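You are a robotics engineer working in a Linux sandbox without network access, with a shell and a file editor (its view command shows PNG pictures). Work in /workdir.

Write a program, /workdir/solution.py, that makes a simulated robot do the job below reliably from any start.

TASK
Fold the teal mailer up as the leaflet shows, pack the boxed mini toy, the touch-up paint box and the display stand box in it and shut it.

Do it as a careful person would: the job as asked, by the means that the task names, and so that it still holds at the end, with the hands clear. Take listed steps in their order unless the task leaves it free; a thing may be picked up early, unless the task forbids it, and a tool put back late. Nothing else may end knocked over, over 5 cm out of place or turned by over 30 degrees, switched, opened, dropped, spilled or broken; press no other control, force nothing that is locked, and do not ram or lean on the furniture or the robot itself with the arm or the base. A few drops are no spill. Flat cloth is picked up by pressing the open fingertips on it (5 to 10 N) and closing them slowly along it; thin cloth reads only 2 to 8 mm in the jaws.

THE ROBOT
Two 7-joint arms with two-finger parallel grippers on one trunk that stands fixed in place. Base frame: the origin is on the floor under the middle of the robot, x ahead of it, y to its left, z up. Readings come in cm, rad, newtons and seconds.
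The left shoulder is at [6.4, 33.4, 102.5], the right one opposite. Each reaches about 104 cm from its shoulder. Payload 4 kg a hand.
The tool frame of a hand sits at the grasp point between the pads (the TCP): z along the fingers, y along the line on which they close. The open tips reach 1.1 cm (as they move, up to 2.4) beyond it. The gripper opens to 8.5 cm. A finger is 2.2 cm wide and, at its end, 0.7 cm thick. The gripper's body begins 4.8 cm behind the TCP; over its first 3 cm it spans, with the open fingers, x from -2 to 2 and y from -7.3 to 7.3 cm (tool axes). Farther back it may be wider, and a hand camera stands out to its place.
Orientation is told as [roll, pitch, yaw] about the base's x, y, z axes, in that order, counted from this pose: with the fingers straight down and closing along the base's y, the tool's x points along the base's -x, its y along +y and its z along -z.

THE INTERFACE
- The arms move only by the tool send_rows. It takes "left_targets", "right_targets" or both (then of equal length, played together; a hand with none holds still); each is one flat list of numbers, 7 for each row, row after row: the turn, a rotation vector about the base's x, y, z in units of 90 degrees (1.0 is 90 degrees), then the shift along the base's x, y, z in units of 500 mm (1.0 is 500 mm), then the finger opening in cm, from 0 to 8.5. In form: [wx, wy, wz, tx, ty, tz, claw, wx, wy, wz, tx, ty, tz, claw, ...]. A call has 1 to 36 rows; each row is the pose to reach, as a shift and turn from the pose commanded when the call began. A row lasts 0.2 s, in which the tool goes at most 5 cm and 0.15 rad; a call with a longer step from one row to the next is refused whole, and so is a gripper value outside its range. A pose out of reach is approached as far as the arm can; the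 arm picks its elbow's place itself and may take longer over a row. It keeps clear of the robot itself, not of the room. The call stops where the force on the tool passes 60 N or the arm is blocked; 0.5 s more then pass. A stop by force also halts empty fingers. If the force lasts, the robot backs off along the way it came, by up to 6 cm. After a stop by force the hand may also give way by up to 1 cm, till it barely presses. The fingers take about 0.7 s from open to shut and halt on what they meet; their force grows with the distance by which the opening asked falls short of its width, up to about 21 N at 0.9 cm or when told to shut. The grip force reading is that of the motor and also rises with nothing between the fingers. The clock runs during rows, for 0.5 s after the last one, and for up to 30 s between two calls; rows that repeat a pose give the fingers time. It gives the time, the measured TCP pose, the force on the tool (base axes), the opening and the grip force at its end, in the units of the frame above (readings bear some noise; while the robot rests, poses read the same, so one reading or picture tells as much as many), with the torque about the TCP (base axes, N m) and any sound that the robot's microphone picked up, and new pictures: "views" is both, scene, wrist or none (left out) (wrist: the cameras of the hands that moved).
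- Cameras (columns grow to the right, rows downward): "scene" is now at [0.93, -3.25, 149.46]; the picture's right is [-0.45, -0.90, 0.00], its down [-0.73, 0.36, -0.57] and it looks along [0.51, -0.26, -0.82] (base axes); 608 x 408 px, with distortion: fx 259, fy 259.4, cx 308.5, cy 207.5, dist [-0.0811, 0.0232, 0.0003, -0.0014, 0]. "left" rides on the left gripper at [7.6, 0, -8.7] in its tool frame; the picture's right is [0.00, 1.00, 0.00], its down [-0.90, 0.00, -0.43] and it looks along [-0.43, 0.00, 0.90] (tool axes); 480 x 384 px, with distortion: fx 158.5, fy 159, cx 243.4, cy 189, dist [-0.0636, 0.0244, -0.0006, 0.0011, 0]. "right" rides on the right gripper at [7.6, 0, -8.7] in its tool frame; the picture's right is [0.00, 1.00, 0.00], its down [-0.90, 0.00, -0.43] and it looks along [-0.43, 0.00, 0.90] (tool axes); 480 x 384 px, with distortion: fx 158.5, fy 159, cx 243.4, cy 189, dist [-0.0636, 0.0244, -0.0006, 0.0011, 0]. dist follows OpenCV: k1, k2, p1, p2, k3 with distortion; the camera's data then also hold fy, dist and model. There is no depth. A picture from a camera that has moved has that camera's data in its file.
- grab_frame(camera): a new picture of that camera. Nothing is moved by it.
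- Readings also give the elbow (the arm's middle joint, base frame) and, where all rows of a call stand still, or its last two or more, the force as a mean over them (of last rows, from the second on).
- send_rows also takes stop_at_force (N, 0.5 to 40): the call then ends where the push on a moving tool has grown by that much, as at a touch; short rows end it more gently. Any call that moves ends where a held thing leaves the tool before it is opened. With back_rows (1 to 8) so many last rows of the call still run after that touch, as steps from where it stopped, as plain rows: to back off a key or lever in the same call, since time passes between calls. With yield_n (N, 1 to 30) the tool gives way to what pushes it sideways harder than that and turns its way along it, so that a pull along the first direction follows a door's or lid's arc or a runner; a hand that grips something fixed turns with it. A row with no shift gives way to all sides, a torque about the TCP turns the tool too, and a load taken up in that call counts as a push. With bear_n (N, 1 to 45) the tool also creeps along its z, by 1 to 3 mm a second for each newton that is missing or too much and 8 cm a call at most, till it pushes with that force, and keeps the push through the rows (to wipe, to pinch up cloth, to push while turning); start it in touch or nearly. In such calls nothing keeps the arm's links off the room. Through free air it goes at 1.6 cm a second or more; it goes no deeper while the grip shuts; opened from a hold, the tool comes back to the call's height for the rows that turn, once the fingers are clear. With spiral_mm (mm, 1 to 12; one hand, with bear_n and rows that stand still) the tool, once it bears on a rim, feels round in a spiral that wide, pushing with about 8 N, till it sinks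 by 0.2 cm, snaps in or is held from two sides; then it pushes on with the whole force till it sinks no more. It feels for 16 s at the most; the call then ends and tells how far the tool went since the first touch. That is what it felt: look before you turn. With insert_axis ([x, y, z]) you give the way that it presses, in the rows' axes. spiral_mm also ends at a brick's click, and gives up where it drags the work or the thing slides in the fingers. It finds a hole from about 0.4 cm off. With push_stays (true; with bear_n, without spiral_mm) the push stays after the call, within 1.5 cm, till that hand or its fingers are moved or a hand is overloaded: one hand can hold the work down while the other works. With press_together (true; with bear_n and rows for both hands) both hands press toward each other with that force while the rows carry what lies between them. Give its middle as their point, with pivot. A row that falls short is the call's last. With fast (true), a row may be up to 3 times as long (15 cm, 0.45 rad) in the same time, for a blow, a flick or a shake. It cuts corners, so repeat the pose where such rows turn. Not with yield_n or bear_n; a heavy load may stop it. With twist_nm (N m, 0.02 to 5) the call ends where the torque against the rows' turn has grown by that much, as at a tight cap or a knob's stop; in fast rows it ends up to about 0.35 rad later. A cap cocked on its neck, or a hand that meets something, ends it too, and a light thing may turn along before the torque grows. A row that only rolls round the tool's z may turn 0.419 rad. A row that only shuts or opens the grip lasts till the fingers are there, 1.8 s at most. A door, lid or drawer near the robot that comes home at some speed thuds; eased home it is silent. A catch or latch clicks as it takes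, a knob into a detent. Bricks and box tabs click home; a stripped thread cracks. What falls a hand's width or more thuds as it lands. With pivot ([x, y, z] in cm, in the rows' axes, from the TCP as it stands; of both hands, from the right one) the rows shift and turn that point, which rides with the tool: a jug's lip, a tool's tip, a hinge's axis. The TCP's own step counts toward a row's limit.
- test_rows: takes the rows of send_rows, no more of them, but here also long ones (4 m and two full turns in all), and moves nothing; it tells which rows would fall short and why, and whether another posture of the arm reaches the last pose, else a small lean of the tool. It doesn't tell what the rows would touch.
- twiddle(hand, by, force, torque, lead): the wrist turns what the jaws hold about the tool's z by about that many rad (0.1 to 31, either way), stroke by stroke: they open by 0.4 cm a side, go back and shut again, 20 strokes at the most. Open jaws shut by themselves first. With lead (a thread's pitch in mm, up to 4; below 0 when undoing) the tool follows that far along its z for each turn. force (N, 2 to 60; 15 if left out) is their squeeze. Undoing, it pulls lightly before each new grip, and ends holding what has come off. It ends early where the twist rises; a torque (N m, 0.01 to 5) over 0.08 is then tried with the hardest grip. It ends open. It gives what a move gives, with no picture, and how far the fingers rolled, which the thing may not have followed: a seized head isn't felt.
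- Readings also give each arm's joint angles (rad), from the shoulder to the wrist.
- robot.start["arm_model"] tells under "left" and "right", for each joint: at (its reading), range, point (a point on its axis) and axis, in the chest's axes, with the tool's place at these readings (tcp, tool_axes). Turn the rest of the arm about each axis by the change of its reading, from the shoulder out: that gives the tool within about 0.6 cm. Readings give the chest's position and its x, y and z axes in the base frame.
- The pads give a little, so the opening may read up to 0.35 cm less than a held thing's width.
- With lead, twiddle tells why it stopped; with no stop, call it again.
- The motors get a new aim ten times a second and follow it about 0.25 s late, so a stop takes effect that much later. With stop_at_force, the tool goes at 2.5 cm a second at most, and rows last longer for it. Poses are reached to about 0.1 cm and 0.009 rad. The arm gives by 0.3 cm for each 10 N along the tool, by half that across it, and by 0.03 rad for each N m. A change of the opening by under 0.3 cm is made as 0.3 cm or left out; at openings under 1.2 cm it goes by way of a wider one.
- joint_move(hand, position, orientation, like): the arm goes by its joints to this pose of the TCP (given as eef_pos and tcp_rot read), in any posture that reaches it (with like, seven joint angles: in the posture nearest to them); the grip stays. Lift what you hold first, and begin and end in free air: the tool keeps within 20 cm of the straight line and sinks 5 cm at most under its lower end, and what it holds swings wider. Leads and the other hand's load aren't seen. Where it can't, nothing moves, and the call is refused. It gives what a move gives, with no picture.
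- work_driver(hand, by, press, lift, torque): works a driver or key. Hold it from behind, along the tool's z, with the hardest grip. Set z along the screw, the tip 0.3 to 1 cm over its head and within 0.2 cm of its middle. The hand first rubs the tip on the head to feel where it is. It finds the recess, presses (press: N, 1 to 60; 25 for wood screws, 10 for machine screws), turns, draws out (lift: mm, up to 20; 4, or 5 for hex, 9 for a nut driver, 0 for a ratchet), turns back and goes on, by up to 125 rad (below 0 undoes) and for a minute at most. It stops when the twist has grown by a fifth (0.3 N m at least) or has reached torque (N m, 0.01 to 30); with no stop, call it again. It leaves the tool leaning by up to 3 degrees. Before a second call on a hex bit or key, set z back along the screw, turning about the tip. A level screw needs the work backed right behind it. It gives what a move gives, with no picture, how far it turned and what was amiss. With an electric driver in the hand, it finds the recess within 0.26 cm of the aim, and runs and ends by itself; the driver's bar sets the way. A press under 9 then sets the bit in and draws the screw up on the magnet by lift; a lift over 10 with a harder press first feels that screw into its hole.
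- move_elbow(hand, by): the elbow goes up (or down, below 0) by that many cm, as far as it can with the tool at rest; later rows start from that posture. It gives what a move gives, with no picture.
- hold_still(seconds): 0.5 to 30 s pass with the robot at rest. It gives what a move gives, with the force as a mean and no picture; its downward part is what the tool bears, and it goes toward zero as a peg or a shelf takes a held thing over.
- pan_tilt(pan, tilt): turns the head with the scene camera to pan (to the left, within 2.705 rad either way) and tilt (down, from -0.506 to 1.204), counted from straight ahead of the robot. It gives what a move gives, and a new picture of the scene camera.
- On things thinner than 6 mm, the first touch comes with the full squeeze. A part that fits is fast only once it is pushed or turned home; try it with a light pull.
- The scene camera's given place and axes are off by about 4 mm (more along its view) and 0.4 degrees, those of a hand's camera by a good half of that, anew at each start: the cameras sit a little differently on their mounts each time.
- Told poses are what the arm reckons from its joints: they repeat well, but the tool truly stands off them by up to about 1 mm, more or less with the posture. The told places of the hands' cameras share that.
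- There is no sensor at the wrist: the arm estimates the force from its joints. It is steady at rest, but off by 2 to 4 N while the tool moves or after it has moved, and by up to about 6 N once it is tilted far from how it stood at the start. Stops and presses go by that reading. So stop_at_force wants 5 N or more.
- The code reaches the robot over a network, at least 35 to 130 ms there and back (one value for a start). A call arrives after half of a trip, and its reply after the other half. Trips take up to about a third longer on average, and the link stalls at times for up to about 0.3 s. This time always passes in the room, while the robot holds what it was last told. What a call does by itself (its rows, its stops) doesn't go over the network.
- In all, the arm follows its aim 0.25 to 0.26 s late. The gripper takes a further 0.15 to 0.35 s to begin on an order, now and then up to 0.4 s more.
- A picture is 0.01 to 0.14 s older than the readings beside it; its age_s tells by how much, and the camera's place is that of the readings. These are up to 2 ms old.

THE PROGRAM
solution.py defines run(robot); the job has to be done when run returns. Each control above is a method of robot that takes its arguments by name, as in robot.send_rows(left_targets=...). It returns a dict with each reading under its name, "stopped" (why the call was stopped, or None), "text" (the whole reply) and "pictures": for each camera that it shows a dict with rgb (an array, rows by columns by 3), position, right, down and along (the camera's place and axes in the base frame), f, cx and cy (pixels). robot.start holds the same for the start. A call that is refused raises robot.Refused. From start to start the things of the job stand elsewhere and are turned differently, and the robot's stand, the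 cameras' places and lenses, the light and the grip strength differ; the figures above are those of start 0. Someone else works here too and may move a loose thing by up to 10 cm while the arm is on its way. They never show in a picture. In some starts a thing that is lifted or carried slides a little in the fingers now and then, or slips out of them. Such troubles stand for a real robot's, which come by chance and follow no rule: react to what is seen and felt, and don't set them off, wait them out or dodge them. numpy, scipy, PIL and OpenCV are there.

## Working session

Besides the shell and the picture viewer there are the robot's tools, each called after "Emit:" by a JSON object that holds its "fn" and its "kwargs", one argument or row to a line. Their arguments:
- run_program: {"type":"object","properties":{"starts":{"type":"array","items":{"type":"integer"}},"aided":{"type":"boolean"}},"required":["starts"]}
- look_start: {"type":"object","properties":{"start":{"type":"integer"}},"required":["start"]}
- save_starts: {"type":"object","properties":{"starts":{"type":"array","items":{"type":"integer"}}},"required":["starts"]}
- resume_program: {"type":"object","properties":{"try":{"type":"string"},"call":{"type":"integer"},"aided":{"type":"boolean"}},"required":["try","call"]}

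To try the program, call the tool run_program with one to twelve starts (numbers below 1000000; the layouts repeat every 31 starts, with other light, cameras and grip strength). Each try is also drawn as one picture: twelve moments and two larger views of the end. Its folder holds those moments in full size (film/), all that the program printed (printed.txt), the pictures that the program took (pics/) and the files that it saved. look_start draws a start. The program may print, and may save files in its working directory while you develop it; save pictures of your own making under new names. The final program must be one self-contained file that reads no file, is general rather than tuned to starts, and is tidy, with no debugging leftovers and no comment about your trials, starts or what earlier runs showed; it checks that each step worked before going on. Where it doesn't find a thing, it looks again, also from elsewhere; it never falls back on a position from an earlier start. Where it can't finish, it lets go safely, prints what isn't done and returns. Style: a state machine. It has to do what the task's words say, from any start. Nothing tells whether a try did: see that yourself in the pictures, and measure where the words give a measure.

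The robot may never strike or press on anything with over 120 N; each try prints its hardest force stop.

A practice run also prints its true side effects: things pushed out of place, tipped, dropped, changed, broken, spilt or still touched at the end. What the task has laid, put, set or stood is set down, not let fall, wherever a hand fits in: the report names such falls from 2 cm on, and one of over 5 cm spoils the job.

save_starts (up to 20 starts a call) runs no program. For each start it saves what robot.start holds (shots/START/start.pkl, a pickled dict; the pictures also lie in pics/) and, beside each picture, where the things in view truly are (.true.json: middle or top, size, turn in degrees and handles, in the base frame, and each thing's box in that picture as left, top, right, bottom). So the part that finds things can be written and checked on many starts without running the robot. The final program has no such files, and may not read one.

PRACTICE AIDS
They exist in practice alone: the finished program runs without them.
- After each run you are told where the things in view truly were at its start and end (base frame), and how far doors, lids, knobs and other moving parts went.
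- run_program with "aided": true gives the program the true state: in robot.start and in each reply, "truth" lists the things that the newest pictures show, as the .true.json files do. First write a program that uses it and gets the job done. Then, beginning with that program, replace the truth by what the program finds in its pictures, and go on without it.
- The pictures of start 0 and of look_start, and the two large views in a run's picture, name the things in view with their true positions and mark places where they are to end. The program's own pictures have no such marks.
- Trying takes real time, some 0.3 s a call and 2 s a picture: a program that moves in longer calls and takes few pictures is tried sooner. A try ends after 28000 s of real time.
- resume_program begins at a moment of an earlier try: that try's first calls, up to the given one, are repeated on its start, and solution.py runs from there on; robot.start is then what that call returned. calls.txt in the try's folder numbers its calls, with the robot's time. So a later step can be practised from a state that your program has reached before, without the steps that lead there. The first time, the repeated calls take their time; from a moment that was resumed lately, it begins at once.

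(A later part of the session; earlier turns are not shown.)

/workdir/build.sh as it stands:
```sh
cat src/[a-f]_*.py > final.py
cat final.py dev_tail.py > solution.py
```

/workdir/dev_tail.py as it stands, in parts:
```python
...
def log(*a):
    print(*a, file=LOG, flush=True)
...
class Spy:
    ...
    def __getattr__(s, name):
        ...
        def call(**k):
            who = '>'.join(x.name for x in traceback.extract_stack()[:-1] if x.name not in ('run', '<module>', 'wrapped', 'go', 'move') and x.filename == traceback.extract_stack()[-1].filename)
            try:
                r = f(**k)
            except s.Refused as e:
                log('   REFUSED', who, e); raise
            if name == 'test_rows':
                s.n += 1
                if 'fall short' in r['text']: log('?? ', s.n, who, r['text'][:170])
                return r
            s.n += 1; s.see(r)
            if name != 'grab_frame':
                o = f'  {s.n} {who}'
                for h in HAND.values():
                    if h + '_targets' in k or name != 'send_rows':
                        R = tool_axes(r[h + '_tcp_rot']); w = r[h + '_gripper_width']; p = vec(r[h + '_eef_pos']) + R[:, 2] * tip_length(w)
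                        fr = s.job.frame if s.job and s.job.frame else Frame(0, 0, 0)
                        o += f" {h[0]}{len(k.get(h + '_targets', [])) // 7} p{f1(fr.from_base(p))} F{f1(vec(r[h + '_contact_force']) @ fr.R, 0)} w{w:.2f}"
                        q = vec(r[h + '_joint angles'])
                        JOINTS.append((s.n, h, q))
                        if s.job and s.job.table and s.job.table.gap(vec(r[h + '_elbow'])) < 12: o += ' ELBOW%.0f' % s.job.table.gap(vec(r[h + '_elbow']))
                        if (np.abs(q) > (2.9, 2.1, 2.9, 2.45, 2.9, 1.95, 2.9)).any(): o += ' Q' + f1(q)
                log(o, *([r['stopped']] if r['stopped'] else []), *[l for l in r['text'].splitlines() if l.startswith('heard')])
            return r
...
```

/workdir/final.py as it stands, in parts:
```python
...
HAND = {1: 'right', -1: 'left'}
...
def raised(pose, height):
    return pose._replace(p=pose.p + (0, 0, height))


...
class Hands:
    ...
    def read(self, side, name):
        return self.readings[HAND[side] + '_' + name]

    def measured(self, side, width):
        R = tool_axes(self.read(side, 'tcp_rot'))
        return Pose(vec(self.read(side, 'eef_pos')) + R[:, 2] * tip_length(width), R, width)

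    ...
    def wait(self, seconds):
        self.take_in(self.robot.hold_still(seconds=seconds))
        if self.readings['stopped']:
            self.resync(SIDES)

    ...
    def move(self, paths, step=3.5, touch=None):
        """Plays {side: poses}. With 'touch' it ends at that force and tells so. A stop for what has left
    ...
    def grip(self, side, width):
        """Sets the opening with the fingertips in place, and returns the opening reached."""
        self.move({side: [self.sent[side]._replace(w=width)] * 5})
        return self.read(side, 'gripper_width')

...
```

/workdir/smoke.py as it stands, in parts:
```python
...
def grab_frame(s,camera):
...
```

```bash
cd /workdir && cat src/d_plan.py
```

```text
# ---------------------------------------------------------------- planning

# Boxes around the blank, (half width, least y, greatest y), and around it and the fingers that fold it.
LOW_PARTS = ((23, -6.2, 6.2), (14.7, -12.4, 12.4))
FLAT_PARTS = LOW_PARTS + ((13.6, 0, 24), (7.7, 0, 30))
WORK_PARTS = LOW_PARTS + ((27, -1.5, 1.5), (17, -10, 12.4))
BOX_PARTS = ((14, -8, 10),)

ARMS_APART = 14
LEAST_ROOM, AMPLE_ROOM = 0.3, 2
TRUNK = (-30, -24), (13, 24)

Grasp = namedtuple('Grasp', 'side pose width')


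def footprint_gap(frames, parts, points):
    """For each point, its least distance from these parts of the mailer at any of these places."""
    return np.min([box_distance(frame.from_base(points)[..., :2], (-x, y0), (x, y1))
                   for frame in frames for x, y0, y1 in parts], axis=0)


def way_between(start, end):
    return [start.toward(end, share) for share in np.linspace(0, 1, int(start.apart(end, 23) / 5) + 2)]


class Planner:
    """Chooses places for the mailer and the items, and the hands that work on them."""

    def __init__(self, arms, table):
        self.arms, self.table, self.known = arms, table, {}

    def room(self, poses, origins, yaw):
        """For each place of a frame: by how much these (side, pose) are in reach, clear of the leaflet,
        and away from under the other arm."""
        R, origins = rz(yaw), np.atleast_2d(origins)[:, None]
        wrists = vec([wrist_of(pose) for _, pose in poses]) @ R.T + origins
        cameras = vec([pose.p + pose.R @ (5, 0, -12) for _, pose in poses]) @ R.T + origins
        sides = vec([side for side, _ in poses])
        rooms = [self.table.gap(wrists) - 6, self.table.gap(cameras) - 6, box_distance(wrists[..., :2], *TRUNK)]
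        for s in set(sides):
            arm, own = self.arms[s], wrists[:, sides == s]
            span, other = (own.mean(axis=1, keepdims=True) - arm.shoulder)[..., :2], (wrists[:, sides != s] - arm.shoulder)[..., :2]
            share = np.clip((other * span).sum(axis=-1) / length(span) ** 2, 0, 1)
            rooms += [arm.margin(own), (length(other - share[..., None] * span) - ARMS_APART) / 2]
        return np.hstack(rooms).min(axis=1)

    def room_for(self, work, side, origins, yaw):
        if (work, side) not in self.known:
            self.known[work, side] = work(side)
        return self.room(self.known[work, side], origins, yaw)

    def support(self, points, origins, yaw):
        points = np.c_[points, np.zeros(len(points))] @ rz(yaw).T + np.atleast_2d(origins)[:, None]
        return self.table.inside(points).min(axis=1)

    def side_room(self, step, side, origins, yaw):
        resting = list(product((-9.3, 9.3), (-6.2, 6.2))) + [(-side * step.strip, 0)]
        return np.minimum(self.room_for(step.work, side, origins, yaw), 2 * self.support(resting, origins, yaw) - 2.5)

    def best_side(self, step, frame):
        """The side from which a step has the most room and strains the wrist least."""
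        def worth(s):
            room = self.side_room(step, s, frame.origin, frame.yaw)[0]
            strain = max(self.arms[s].strain([frame.place(pose) for side, pose in step.work(s) if side == s]))
            return min(room, 2 + room / 10) - 3 * min(strain, 0.5)
        return max(step.sides, key=worth)

    def step_room(self, steps, origins, yaw):
        return np.min([np.max([self.side_room(step, s, origins, yaw) for s in step.sides], axis=0) for step in steps], axis=0)

    def room_at(self, steps, frame):
        return self.step_room(steps, frame.origin, frame.yaw)[0]

    def work_place(self, start, steps, items, enough, cost=6):
        """A place with more room for these steps, if there is not enough at the start; else None. It is
        near the start, has room for the next steps if that can be, and disturbs few items."""
        table, now, ranked = self.table, self.room_at(steps, start), []
        if now >= enough:
            return None
        moving, working = (LOW_PARTS, WORK_PARTS) if steps[0] in WALL_STEPS else (BOX_PARTS, BOX_PARTS)
        origins = table.frame.to_base(list(product(np.arange(12, table.width - 11, 2), np.arange(7, 32, 2), [0])))
        for yaw in start.yaw + np.arange(-110, 111, 5):
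            askew = abs(wrap(yaw - table.frame.yaw))
            if askew < 140:
                room, later = (self.step_room(some, origins, yaw) for some in (steps, following(steps)))
                score = (np.minimum(room, np.clip(later, 0, 1.5) + 2.5) + 0.15 * np.minimum(later, 0)
                         - 0.04 * length(origins - start.origin) - 0.02 * abs(yaw - start.yaw) - 1.5 * (askew > 80))
                ranked += [(score[i], Frame(*origins[i, :2], yaw)) for i in np.argsort(-score)[:25]
                           if room[i] > max(now + (1 if now > 0 else 0.5), -2)]

        def upset(place):
            return sum(cost for corners in items if 1 > min(
                footprint_gap(way_between(start, place), moving, corners).min(), footprint_gap([place], working, corners).min()))
        ranked = sorted(ranked, key=lambda entry: -entry[0])[:120]
        return max(ranked, key=lambda entry: entry[0] - upset(entry[1]), default=(0, None))[1]

    def tour(self, start, items):
        """The places that the blank will be slid to for its walls: one for all steps, or else one after another."""
        places = [start]
        for steps, enough in [(WALL_STEPS, AMPLE_ROOM)] + [([step], LEAST_ROOM) for step in WALL_STEPS]:
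            places += filter(None, [self.work_place(places[-1], steps, items, enough, 1.2)])
        return places

    def short_of_edge(self, frame, side):
        """How much farther the blank has to stick out over the table's front for a finger to get under it."""
        return self.table.frame.from_base(frame.to_base([(5 * side + dx, -9.8, 0) for dx in (-1.5, 1.5)]))[:, 1].max()

    def edge_place(self, start, items, enough=4):
        """Where along the table's front the blank is to overhang, and the hand that goes under it.
        The blank is turned only where the arms have no room otherwise."""
        options = []
        for swing in (0, 10, -10, 20, -20, 30, -30):
            turned = start.moved(0, 0, swing)
            for side, slide in product(SIDES, np.arange(-30, 31, 2)):
                short = self.short_of_edge(turned, side)
                shift = self.table.frame.R @ (slide, np.clip(0, -short - 3, -short - 0.6), 0)
                frame = Frame(start.x + shift[0], start.y + shift[1], turned.yaw)
                room = min(self.room_for(front_work, side, frame.origin, frame.yaw)[0],
                           self.support([(-3.7 * side, 3.7), (-4 * side, 10.2), (0, 20)], frame.origin, frame.yaw)[0] - 1.2)
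                upset = sum(footprint_gap(way_between(start, frame)[1:], FLAT_PARTS, c).min() < 0.5 for c in items)
                options.append((min(room, enough) - 0.1 * length(shift) - 0.03 * abs(swing) - upset, room, frame, side))
            _, room, frame, side = max(options, key=lambda option: option[0])
            if room > (0.5 if swing == 0 else 0.7 * enough):
                break
        return frame, side

    def look_pose(self, side, frame, scenery):
        """A pose beside the mailer from which the hand's camera sees it and the head's view stays free."""
        beside = bearing(frame.origin) - 100 * side

        def at(way):
            return Pose(frame.origin + vec(22 * cos(way), 22 * sin(way), 17), aim(way + 180, way, 38), 0)

        def score(way):
            room = min(self.room([(side, at(way))], (0, 0, 0), 0)[0], hand_gap(at(way), scenery), 5)
            return room - 0.06 * abs(way - beside)
        return at(max(beside + np.arange(-60, 61, 6), key=score))

    def aside(self, side, points):
        """A pose near a hand's own shoulder that keeps clear of these points."""
        poses = [Pose(vec(x, -side * y, TABLE_Z + 27), aim(side * 45), 0) for x, y in ((38, 36), (33, 42), (30, 50), (24, 62))]
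        return max(poses, key=lambda pose: min(hand_gap(pose, points), self.table.gap(hand_points(pose)).min(), 8))

    def grasps(self, item, leans, scenery, headings=(90, 270)):
        """The ways to take an item, in its own frame, that are in reach and clear: (room, grasp), best first."""
        options = []
        for side, heading, lean, spare in product(SIDES, headings, leans, (2.2, 1.2)):
            width = item.size[0] if heading % 180 else item.size[1]
            low = max(0.3 + 1.1 * sin(lean), item.size[2] - 1.3)
            pose = Pose(vec(0, 0, low), aim(heading, heading + 180, lean), min(8.5, width + spare))
            room = self.hand_room(side, item.frame.place(pose))
            if room > 0:
                room = min(room, 4 * self.clearance(side, item.frame.place(pose), scenery), 3)
                penalty = (0.5 * (width > item.size[0]) - 0.4 * spare + lean / 100
                           + length(item.frame.origin - self.arms[side].shoulder) / 12)
                options.append((room - penalty, room, Grasp(side, pose, width)))
        return [option[1:] for option in sorted(options, key=lambda option: -option[0]) if option[1] > 0]

    def clearance(self, side, pose, scenery):
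        return min(hand_gap(pose, scenery), self.table.gap(hand_points(pose)).min(),
                   self.arms[side].forearm_gap(pose, scenery) / 4)

    def hand_room(self, side, pose):
        """The room of one pose in the base frame; the camera must not point at the arm's own shoulder."""
        home = bearing(self.arms[side].shoulder - wrist_of(pose))
        return min(self.room([(side, pose)], (0, 0, 0), 0)[0], (abs(wrap(unaim(pose.R)[0] - home)) - 35) / 5)

    def packing_grasps(self, item, scenery):
        """The ways to take an item so that it can go straight into the mailer: (room, grasp), best first."""
        return self.grasps(item, (22,), scenery)

    def packing_room(self, item, scenery):
        return max([-1] + [room for room, _ in self.packing_grasps(item, scenery)])

    def fetching(self, item, scenery):
        """Fingertips on a far item's top, in its own frame, and a place nearer the shoulder to draw it to; or None."""
        side = min(SIDES, key=lambda s: length(item.frame.origin - self.arms[s].shoulder))
        shoulder = item.frame.from_base(self.arms[side].shoulder)
        home, top = bearing(shoulder), (0, 0, item.size[2] - 2 * HALF_CARD)

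        def room(pose, frame=item.frame):
            return min(self.hand_room(side, frame.place(pose)), 4 * self.clearance(side, frame.place(pose), scenery), 2)

        def worth(place):
            points = place.to_base(cover(item_corners(item.size)[[0, 2, 6, 4]], 3))
            free = min(length(points[:, None, :2] - scenery[:, :2]).min() - 1, self.table.inside(points).min(),
                       self.table.gap(points).min(), room(pose, place))
            return 4 * min(free, 1.5) + item.frame.from_base(place.origin) @ (cos(home), sin(home), 0)
        pose = max((lowest_edge_at(top, aim(home + off + 180, home + off, lean))
                    for off in (0, 25, -25, 42, -42) for lean in (30, 42, 55)), key=room)
        place = max((item.frame.moved(far * cos(home + off), far * sin(home + off))
                     for far in (2.5, 5) for off in range(-60, 61, 20)), key=worth)
        return (Pin(side, pose, 0.5), place) if length(shoulder[:2]) > 70 and room(pose) > 0 and worth(place) > 3 else None

    def parking(self, item, others, keep_out, scenery, later):
        """(grasp, place) to set an item down out of the way, where it can be packed from later; or None.
        The scenery is what stands about now, 'later' what will when the item is packed."""
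        table, corners = self.table, cover(item_corners(item.size)[[0, 2, 6, 4]], 3)
        spots = table.frame.to_base(list(product(np.arange(3, table.width, 2), np.arange(3, table.depth, 2), [0])))

        def free(points):
            return np.min([keep_out(points), table.inside(points), table.gap(points)]
                          + [length(points - other.frame.origin) - 5 for other in others], axis=0)
        space = free(spots) - 3
        order = [i for i in np.argsort(0.08 * length(spots - item.frame.origin) - np.minimum(space, 2.5)) if space[i] > -1]
        options, grasps = [], self.grasps(item, (0, 22, 32, 40, 48), scenery, range(0, 360, 90))
        for side in SIDES:
            shoulder = self.arms[side].shoulder
            near = [spots[i] for i in order if length((spots[i] - shoulder)[:2]) < 78]
            for room, grasp in [option for option in grasps if option[1].side == side][:2]:
                found = []
                for spot, offset in product(near[:60:2], (0, -35, 35, -70, 70, 110, -110)):
                    place = Frame(*spot[:2], bearing(spot - shoulder) + offset - unaim(grasp.pose.R)[0])
                    pose = place.place(grasp.pose)
                    fit = min(self.hand_room(side, pose), free(place.to_base(corners)).min(), 3)
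                    if fit > max([0] + found):
                        fit = min(fit, 4 * self.clearance(side, pose, scenery), self.packing_room(item._replace(frame=place), later))
                        found.append(fit)
                        options.append((min(fit, 2) + room / 2 - length(spot - item.frame.origin) / 20, fit, grasp, place))
        return max((option for option in options if option[1] > 0.5), key=lambda option: option[0], default=(None,) * 4)[2:]
```

```bash
cd /workdir && ls runs/062_start83; sed -n 278,284p runs/062_start83/calls.txt | cut -c1-400; python3 - <<'E'
import glob,re
for d in sorted(glob.glob('runs/0[56]*_start*')+glob.glob('runs/049*')):
    try: L=open(d+'/log.txt').read().splitlines()
    except: continue
    seq=[];out=[]
    for l in L:
        if '>clasp' in l:
            seq.append(re.search(r' w(\d\.\d\d)',l)[1]+('!' if 'crack' in l else '')+('L' if 'left the' in l else ''))
        elif seq:
            out.append(' '.join(seq[-4:])); seq=[]
    print(d[5:], ' | '.join(out))
E
```

```text
calls.txt
ckpt.pkl
film
film.png
joints.pkl
log.txt
pics
printed.txt
solution.py
278 636.7 s send_rows
279 638.4 s send_rows
280 640.0 s send_rows
281 641.7 s send_rows
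282 643.8 s send_rows
283 644.7 s send_rows
284 646.3 s send_rows
049_start10 4.52 4.20 3.81 3.60 | 4.49 4.20 3.88 3.60 | 5.08 4.79 4.49 4.20
049_start14 5.87 5.61 5.28 4.95 | 4.52 4.22 3.83 3.60 | 4.49 4.16 3.89 3.56 | 4.49 4.19 3.89 3.60 | 5.08 4.75 4.49 4.16
049_start15 5.28 5.00 5.28 4.96 | 3.84 3.60 3.88 3.60 | 3.84 3.60 3.88 3.56 | 4.48 4.20 3.88 3.60 | 4.52 4.20 4.48 4.16
049_start16 4.48 4.17 3.89 3.61 | 7.28 6.89 7.25 6.97 | 4.48 4.17 3.89 3.61 | 4.48 4.20 3.89 3.61 | 5.12 4.79 4.51 4.20
049_start17 4.49 4.16 3.87 3.61 | 4.49 4.20 3.87 3.61 | 4.49 4.16 3.87 3.61 | 4.49 4.20 3.87 3.61 | 4.20 4.49 4.11L 4.11
049_start18 4.20 4.48 4.17L 4.13 | 4.51 4.23 3.85 3.60 | 3.85 3.60 3.88 3.57 | 3.60 3.88 3.99L 3.57 | 4.51 4.17 4.55 4.13
049_start4 4.49 4.20 3.87 3.61 | 4.36L 3.48 3.81 3.48 | 4.49 4.16 3.87 3.61 | 5.08 4.75 4.49 4.16
049_start6 5.17 4.76 4.44 4.20 | 4.49 4.20 3.88 3.60 | 4.49 4.17 3.88 3.60 | 3.84 3.60 3.88 3.55 | 4.49 4.17 3.88 3.60 | 4.49 4.20 3.88 3.60 | 5.08 4.79 4.49 4.20
049_start7 4.44 4.21 4.49 4.16 | 3.84 3.61 3.89 3.61 | 3.84 3.61 3.89 3.61 | 3.80 3.61 3.89 3.61 | 4.44 4.21 4.49 4.16
049_start9 5.88 5.59 5.29 5.00 | 4.48 4.22 3.89 3.59 | 3.81 3.59 3.89 3.59 | 4.40 4.22 4.48 4.14
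050_start18 
051_start18 
052_start18 
053_start18 
054_start18 
055_start18 
056_start18 
057_start0 5.04 4.75 4.46 4.21 | 7.24 6.98 7.27 6.98 | 5.26 5.00 5.29 5.00 | 3.89 3.60 3.89 3.56 | 3.89 3.60 3.89 3.60 | 4.54 4.21 4.46 4.21
057_start11 5.12 4.83 4.43 4.20 | 5.08 4.81 4.47 4.20 | 5.25 5.00 5.27 4.96
057_start12 5.88 5.59 5.28 4.99 | 4.49 4.20 3.89 3.60 | 4.49 4.20 3.89 3.60 | 5.08 4.75 4.49 4.20
057_start13 4.48 4.17 3.89 3.61 | 3.84 3.61 3.89 3.61
057_start20 4.51 4.23 3.85 3.60 | 4.48 4.17 3.88 3.60 | 5.08 4.76 4.48 4.20
057_start22 5.12 4.80 4.39 4.20 | 7.88 7.60 7.28 6.99 | 5.92 5.60 5.32 5.01 | 4.52 4.20 3.80 3.60 | 4.49 4.20 3.87 3.60 | 5.08 4.80 4.49 4.20
057_start23 4.46 4.18 3.89 3.60 | 4.46 4.18 3.89 3.60 | 4.46 4.21 3.89 3.60 | 3.89 3.60 3.89 3.60 | 5.08 4.79 4.46 4.21
057_start24 7.29 6.99 7.29 6.95 | 3.89 3.59 3.89 3.59 | 4.51 4.20 3.93 3.59 | 4.47 4.16 3.89 3.59 | 4.47 4.16 3.89 3.59 | 4.51 4.20 4.47 4.16
057_start25 4.47 4.16 3.89 3.59 | 7.25 6.99 7.29 6.99 | 3.84 3.59 3.89 3.59 | 4.47 4.20 3.89 3.59 | 4.43 4.20 4.47 4.16
057_start5 
058_start19 5.08 4.75 4.47 4.15 | 4.53 4.20 3.80 3.60
058_start26 4.24 3.84 4.24 3.72 | 5.08 4.75 4.49 4.20 | 4.44 4.15 3.89 3.60 | 4.49 4.15 3.89 3.60 | 3.89 3.60 3.89 3.60 | 3.84 3.60 3.89 3.60 | 4.49 4.20 4.49 4.15
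058_start27 3.84 3.58 3.87 3.58 | 7.23 7.01 7.30 6.94 | 3.84 3.58 3.87 3.58 | 4.48 4.16 3.87 3.58 | 4.45 4.19 4.48 4.19
058_start28 5.08 4.76 4.48 4.20 | 3.88 3.60 3.88 3.56 | 3.84 3.60 3.88 3.56 | 3.84 3.60 3.88 3.56 | 3.88 3.60 3.88 3.56 | 4.76 4.44 5.04L 4.20
058_start29 4.48 4.16 3.88 3.60 | 4.48 4.16 3.88 3.56 | 4.48 4.16 3.88 3.60 | 5.08 4.80 4.48 4.20
058_start30 5.31 4.99 5.28 4.96 | 4.47 4.21 3.89 3.60 | 4.47 4.21 3.92 3.60 | 5.16 4.76 4.44 4.21
058_start36 3.92 3.60 3.88 3.60 | 5.24 5.00 5.28 5.00 | 3.80 3.60 3.88 3.60 | 4.48 4.16 3.88 3.60 | 4.44 4.20 4.48 4.20
058_start39 7.26 6.99 7.30 6.95 | 5.89 5.59 5.28 4.98 | 4.52 4.22 3.91 3.61 | 4.52 4.26 3.84 3.61 | 5.17 4.75 4.45 4.22
058_start42 5.09 4.80 4.48 4.19 | 4.99 5.28 4.96L 4.96 | 3.84 3.58 3.87 3.55 | 4.48 4.16 3.87 3.58 | 5.09 4.77 4.48 4.19
058_start44 4.48 4.16 3.87 3.60 | 3.84 3.60 3.87 3.55 | 4.51 4.24 3.84 3.60 | 5.12 4.80 4.51 4.19
059_start19 
060_start19 
061_start31 5.08 4.75 4.49 4.16 | 4.49 4.19 3.89 3.60 | 5.25 5.02 5.28 4.95 | 4.49 4.19 3.89 3.60 | 4.52 4.22 3.83 3.60 | 5.08 4.79 4.49 4.16
061_start32 7.88 7.59 7.28 6.99 | 5.88 5.56 5.28 4.97 | 4.47 4.16 3.87 3.59 | 3.85 3.59 3.87 3.59 | 5.07 4.81 4.47 4.21
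061_start33 4.49 4.15 3.88 3.57 | 4.49 4.22 3.88 3.60 | 3.60 3.88 3.43L 3.54 | 3.94 4.25 3.88L 3.88
061_start34 5.12 4.84 4.44 4.20 | 7.28 6.96 7.28 6.96 | 4.48 4.20 3.88 3.60 | 4.48 4.16 3.88 3.60 | 5.08 4.80 4.48 4.20
061_start35 4.52 4.25 3.84 3.60 | 4.49 4.22 3.88 3.60 | 3.84 3.60 3.88 3.60 | 4.52 4.22 4.49 4.15
061_start45 3.92 3.60 3.88 3.60 | 3.84 3.60 3.88 3.60 | 4.48 4.20 3.88 3.60 | 4.48 4.20 4.48 4.16
061_start50 4.21 4.49 4.17L 4.17 | 4.52 4.25 3.82 3.59 | 5.89 5.62 5.26 4.99 | 4.49 4.21 3.86 3.59 | 4.49 4.17 3.86 3.59 | 5.07 4.80 4.49 4.21
061_start52 
061_start54 3.84 3.60 3.88 3.56 | 4.48 4.20 3.88 3.60 | 4.48 4.20 3.88 3.60 | 4.52 4.24 3.84 3.60 | 5.12 4.84 4.44 4.20
061_start73 4.44 4.20 4.49 4.15 | 5.88 5.59 5.28 4.99 | 3.91 3.60 3.89 3.55 | 3.91 3.60 3.89 3.55 | 4.27 3.89 4.15 3.77 | 5.11 4.80 4.51 4.20
062_start37 4.43 4.21 4.46 4.18 | 4.46 4.18 3.89 3.60 | 3.85 3.60 3.89 3.60 | 3.85 3.60 3.89 3.60 | 3.85 3.60 3.89 3.60 | 5.08 4.79 4.46 4.21
062_start38 5.12 4.80 4.52 4.20 | 4.52 4.20 3.92 3.60 | 4.48 4.20 3.88 3.60 | 4.48 4.20 3.88 3.60 | 5.08 4.76 4.48 4.16
062_start40 4.99 5.28 4.88L 4.96 | 3.84 3.60 3.87 3.55 | 4.48 4.16 3.87 3.60 | 5.09 4.80 4.48 4.19
062_start41 3.60 3.89 3.56L 3.56 | 4.52 4.12 3.83 3.60 | 4.12L 4.12 4.39 4.09
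062_start43 5.00 5.28 5.08L 4.96
062_start49 4.45 4.22 4.48 4.14 | 3.61 3.88 3.57L 3.57
062_start67 4.48 4.19 3.87 3.60 | 5.92 5.60 5.31 4.99 | 3.68L 3.52 3.84 3.39 | 3.84 3.60 3.87 3.55 | 5.09 4.80 4.48 4.16
062_start75 3.81 3.59 3.89 3.55 | 4.48 4.22 3.89 3.59 | 4.48 4.22 3.89 3.59 | 5.07 4.81 4.48 4.22
062_start81 5.08 4.75 4.49 4.16 | 4.49 4.19 3.89 3.60 | 5.02 5.28 5.61L 4.95
062_start83 4.49 4.16 3.87 3.56 | 4.49 4.16 3.87 3.56 | 4.28 3.87 4.16 3.83
```

```bash
cd /workdir && cat res.py; cat ed.py; sed -i 's/ w{w:.2f}"$/ w{w:.2f}" + (f" g{r[h + '"'"'_gripper_force'"'"']}" if w > 3 and r[h + '"'"'_gripper_force'"'"'] > .25 else "")/' dev_tail.py; grep -n "gripper_force" dev_tail.py
cat > x_grip.py <<'E'
def experiment(job, spy):
    h = job.hands; s = -1 if HAND[-1] == 'left' else 1
    def rd(tag): print(tag, h.read(s, 'gripper_width'), h.read(s, 'gripper_force'), h.readings['stopped'], [l for l in h.readings['text'].splitlines() if l.startswith('heard')])
    h.sent[s] = h.measured(s, 4.45)
    for w in (4.16, 4.13, 4.1):
        h.grip(s, w); rd(w)
        for _ in range(3):
            h.wait(0.5); rd(' wait')
        h.grip(s, w + 0.35); rd('open')
    h.grip(s, 4.1); rd(4.1)
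    h.move({s: [raised(h.sent[s], 3)]}, 1); rd('lifted')
    for _ in range(3):
        h.move({s: [raised(h.sent[s], 4)]}, 3.5); rd('up')
        h.move({s: [raised(h.sent[s], -4)]}, 3.5); rd('down')
    spy.grab_frame(camera='left'); print(spy.truth['boxed mini toy'])
E
python3 res.py 062_start83 279 x:x_grip.py
```

```text
# python3 res.py RUN CALL [STOP_STATE|x:FILE] : builds solution.py for resume;  python3 res.py - [STOP] plain dev build
import sys,glob,pickle,base64,os
os.system('sh build.sh');s=open('solution.py').read();h=''
if sys.argv[1]!='-':
    d=(glob.glob(f'runs/{sys.argv[1]}')+glob.glob(f'runs/{sys.argv[1]}_*'))[0];c=pickle.load(open(glob.glob(d+'/**/ckpt.pkl',recursive=True)[0],'rb'));n=int(sys.argv[2]);m=c[max(k for k in c if k<=n)]
    h=f"RESUME={base64.b64encode(pickle.dumps(m))!r}\nAT_CALL={n}\n";print(d,m['n'],m['job']['state']);rest=sys.argv[3:]
else: rest=sys.argv[2:]
for a in rest:
    h+=open(a[2:]).read()+'\n' if a.startswith('x:') else f'STOP_AT={a!r}\n'
open('solution.py','w').write(s.replace('#HOOK',h))
def sub(f,a,b,n=1):
    f=f if '/' in f or f.endswith('.py') else {'a':'src/a_geom.py','b':'src/b_vision.py','c':'src/c_moves.py','d':'src/d_plan.py','e':'src/e_hands.py','f':'src/f_job.py'}[f]
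    s=open(f).read();assert a in s,(f,a);open(f,'w').write(s.replace(a,b,n))
def redo(f,head,new):
    """replace the def/class whose first line starts with head (with indentation) by new text"""
    f={'a':'src/a_geom.py','b':'src/b_vision.py','c':'src/c_moves.py','d':'src/d_plan.py','e':'src/e_hands.py','f':'src/f_job.py'}.get(f,f)
    L=open(f).read().split('\n');I=[i for i,l in enumerate(L) if l.startswith(head)];assert len(I)==1,(head,I)
    i=I[0];ind=len(head)-len(head.lstrip());j=i+1
    while j<len(L) and (not L[j].strip() or len(L[j])-len(L[j].lstrip())>ind): j+=1
    while not L[j-1].strip(): j-=1
    if not new.strip():
        while j<len(L) and not L[j].strip(): j+=1
    L[i:j]=new.strip('\n').split('\n') if new.strip() else [];open(f,'w').write('\n'.join(L))
47:                        o += f" {h[0]}{len(k.get(h + '_targets', [])) // 7} p{f1(fr.from_base(p))} F{f1(vec(r[h + '_contact_force']) @ fr.R, 0)} w{w:.2f}" + (f" g{r[h + '_gripper_force']}" if w > 3 and r[h + '_gripper_force'] > .25 else "")
runs/062_start83 266 pack
```

Emit:
{"fn": "resume_program", "kwargs": {
  "try": "runs/062_start83",
  "call": 279,
  "aided": true
}}

```text
start 83: the program ran to its end; ended at 668 s after 24 calls; force stops 0; side effects: order toy is still touched; picture: runs/063_start83/film.png
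truly, at the start (base frame, cm): teal mailer middle [55.5, 1.6, 74.1], turned -72.0 degrees; boxed mini toy middle [82.6, 28.8, 75.3], turned -33.0 degrees; teal mailer inside top [55.9, 1.7, 74.3], turned -72.0 degrees; touch-up paint box middle [80.9, -13.9, 74.9], turned -131.0 degrees; display stand box middle [72.6, -19.1, 74.8], turned 2.0 degrees; teal mailer right front ear middle [50.4, -12.4, 74.1], turned to -0.0 degrees (shut 90.0, open 0.0); teal mailer right inner wall middle [61.4, -16.9, 74.1], turned to 0.0 degrees (shut 90.0, open 0.0); teal mailer right wall top middle [60.4, -13.6, 74.1], turned to 0.0 degrees (shut 90.0, open 0.0); teal mailer right outer wall middle [59.3, -10.3, 74.1], turned to 0.0 degrees (shut 90.0, open 0.0); teal mailer left front ear middle [43.2, 10.0, 74.1], turned to -0.0 degrees (shut 90.0, open 0.0); teal mailer left inner wall middle [49.6, 20.1, 74.1], turned to 0.0 degrees (shut 90.0, open 0.0); teal mailer left wall top middle [50.6, 16.8, 74.1], turned to 0.0 degrees (shut 90.0, open 0.0); teal mailer left outer wall middle [51.7, 13.5, 74.1], turned to 0.0 degrees (shut 90.0, open 0.0); teal mailer front wall middle [46.7, -1.2, 74.1], turned to 0.0 degrees (shut 90.0, open 0.0); teal mailer left back ear middle [60.7, 15.6, 74.1], turned to 0.0 degrees (shut 90.0, open 0.0); teal mailer right back ear middle [67.8, -6.8, 74.1], turned to 0.0 degrees (shut 90.0, open 0.0)
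truly, at the end (base frame, cm): teal mailer middle [53.2, -2.9, 74.1], turned -78.0 degrees; boxed mini toy middle [82.6, 28.8, 78.4], turned -34.0 degrees; teal mailer inside top [53.6, -2.8, 74.3], turned -78.0 degrees; touch-up paint box middle [52.5, 2.0, 75.2], turned -78.0 degrees; display stand box middle [54.7, -7.6, 75.1], turned -74.0 degrees; teal mailer right wall top middle [55.1, -11.7, 80.5], turned to 88.1 degrees (shut 90.0, open 0.0); teal mailer right lid wing middle [61.5, -11.9, 86.5], turned to 0.2 degrees (shut 90.0, open 0.0); teal mailer right outer wall middle [55.2, -12.0, 77.3], turned to 89.6 degrees (shut 90.0, open 0.0); teal mailer right inner wall middle [55.0, -11.3, 77.4], turned to 91.2 degrees (shut 90.0, open 0.0); teal mailer front wall middle [47.2, -4.2, 77.3], turned to 89.7 degrees (shut 90.0, open 0.0); teal mailer tuck flap middle [59.3, -1.6, 95.2], turned to -0.0 degrees (shut 90.0, open 0.0); mailer leaflet middle [96.1, 4.4, 88.2], turned -90.0 degrees; teal mailer lid middle [59.3, -1.6, 86.4], turned to 0.6 degrees (shut 90.0, open 0.0); teal mailer back wall middle [59.2, -1.6, 77.3], turned to 89.3 degrees (shut 90.0, open 0.0); teal mailer left lid wing middle [57.0, 8.7, 86.5], turned to 1.2 degrees (shut 90.0, open 0.0); teal mailer left wall top middle [51.2, 5.9, 80.4], turned to 93.0 degrees (shut 90.0, open 0.0)
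truly, parts that move: teal mailer right front ear turns from 90 (shut) to 0 (open) degrees: -0 at the start, -21 to 147 on the way, 89.5 at the end; teal mailer right inner wall turns from 90 (shut) to 0 (open) degrees: 0 at the start, 0 to 106.2 on the way, 91.2 at the end; teal mailer right wall top turns from 90 (shut) to 0 (open) degrees: 0 at the start, -0.6 to 88.9 on the way, 88.1 at the end; teal mailer right outer wall turns from 90 (shut) to 0 (open) degrees: 0 at the start, -0.5 to 90.3 on the way, 89.6 at the end; teal mailer left front ear turns from 90 (shut) to 0 (open) degrees: -0 at the start, -21 to 148.1 on the way, 89.5 at the end; teal mailer left inner wall turns from 90 (shut) to 0 (open) degrees: 0 at the start, 0 to 110 on the way, 86.3 at the end; teal mailer left wall top turns from 90 (shut) to 0 (open) degrees: 0 at the start, -0.6 to 94.1 on the way, 93 at the end; teal mailer left outer wall turns from 90 (shut) to 0 (open) degrees: 0 at the start, 0 to 90.4 on the way, 89.6 at the end
4.16 4.2 0.3 None []
 wait 4.2 0.8 None []
 wait 4.2 0.8 None []
 wait 4.2 0.6 None []
open 4.49 0.2 None []
4.13 4.2 0.9 None []
 wait 4.2 0.0 None []
 wait 4.2 0.0 None []
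 wait 4.2 0.2 None []
open 4.49 0.1 None []
4.1 4.16 2.2 None []
 wait 4.16 2.6 None []
 wait 4.16 2.0 None []
 wait 4.16 2.7 None []
open 4.45 0.0 None []
4.1 4.2 0.6 None []
lifted 4.2 0.4 None []
up 4.2 1.1 None []
down 4.2 1.1 None []
up 4.2 1.3 None []
down 4.2 0.9 None []
up 4.2 1.2 None []
down 4.2 0.8 None []
{'name': 'boxed mini toy', 'centre': [82.6, 28.8, 78.4], 'size': [4.2, 7.5, 2.6], 'yaw': -34.0, 'tilt': 0, 'foot_top_z': [77.1, 79.7], 'n': 303}
```

```bash
cd /workdir && grep -l "slipped" runs/*/printed.txt; for f in $(grep -l "slipped" runs/*/log.txt); do echo $f; grep -B4 "slipped" $f | cut -c1-230; done | head -90; echo; grep -h "left the" runs/0[456]*/log.txt | grep -i "carry\|pick r\|pick l\|set_in l\|set_in r\|park" | grep -v clasp | cut -c1-150 | head -20
```

```text
runs/043_start21/printed.txt
runs/046_start6/printed.txt
runs/049_start6/printed.txt
runs/058_start36/printed.txt
runs/043_start21/log.txt
  358 pack>pick>grip l7 p[-18.9 34.0 1.4] F[1 -2 1] w4.11
  359 pack>pick l4 p[-19.0 34.1 4.6] F[1 -1 0] w4.11
  360 pack>carry>travel l29 p[-21.7 -3.2 14.0] F[-1 -3 1] w3.33 stopped in row 24 (left hand): the held thing left the tool; the commanded pose is now the measured one heard: thud
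  361 pack>carry>travel l5 p[-17.0 -2.0 4.6] F[-0 -1 0] w3.33
!! pack 361 Trouble('the item has slipped out of the fingers')
runs/046_start6/log.txt
  38 clear_the_way>park>pick>grip r7 p[29.9 18.3 1.2] F[-1 0 -2] w3.52
  39 clear_the_way>park>pick r4 p[29.9 18.4 4.3] F[-0 -0 -3] w3.52
  40 clear_the_way>park>carry>travel r18 p[28.7 3.8 4.3] F[-1 1 -2] w2.72 stopped in row 9 (right hand): the held thing left the tool; the commanded pose is now the measured one
  41 clear_the_way>park>carry>travel r9 p[27.5 -12.6 4.3] F[-1 -0 -0] w2.72
!! clear the way 41 Trouble('the item has slipped out of the fingers')
runs/049_start6/log.txt
  316 pack>pick>clasp>grip r5 p[32.7 25.4 0.7] F[-0 -0 -1] w3.55
  317 pack>pick r4 p[32.7 25.4 4.0] F[-1 0 -2] w3.55
  318 pack>carry>travel r18 p[29.0 19.7 3.9] F[2 1 -1] w3.40 stopped in row 5 (right hand): the held thing left the tool; the commanded pose is now the measured one
  319 pack>carry>travel r13 p[16.0 -1.0 4.0] F[1 1 -0] w3.40
!! pack 319 Trouble('the item has slipped in the fingers')
runs/058_start36/log.txt
  27 clear_the_way>shift_item>park>pick>clasp>grip r5 p[15.2 27.7 0.9] F[-0 1 1] w3.88
  28 clear_the_way>shift_item>park>pick>clasp>grip r5 p[15.2 27.7 0.9] F[0 0 1] w3.60
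  29 clear_the_way>shift_item>park>pick r4 p[15.2 27.5 4.1] F[1 1 -2] w3.60
  30 clear_the_way>shift_item>park>carry>travel r7 p[23.8 13.0 4.1] F[-2 -0 0] w3.48
!! clear the way 30 Trouble('the item has slipped in the fingers')

  360 pack>carry>travel l29 p[-21.7 -3.2 14.0] F[-1 -3 1] w3.33 stopped in row 24 (left hand): the held thing left the tool; the commanded pose is now
  40 clear_the_way>park>carry>travel r18 p[28.7 3.8 4.3] F[-1 1 -2] w2.72 stopped in row 9 (right hand): the held thing left the tool; the commanded p
  318 pack>carry>travel r18 p[29.0 19.7 3.9] F[2 1 -1] w3.40 stopped in row 5 (right hand): the held thing left the tool; the commanded pose is now th
```

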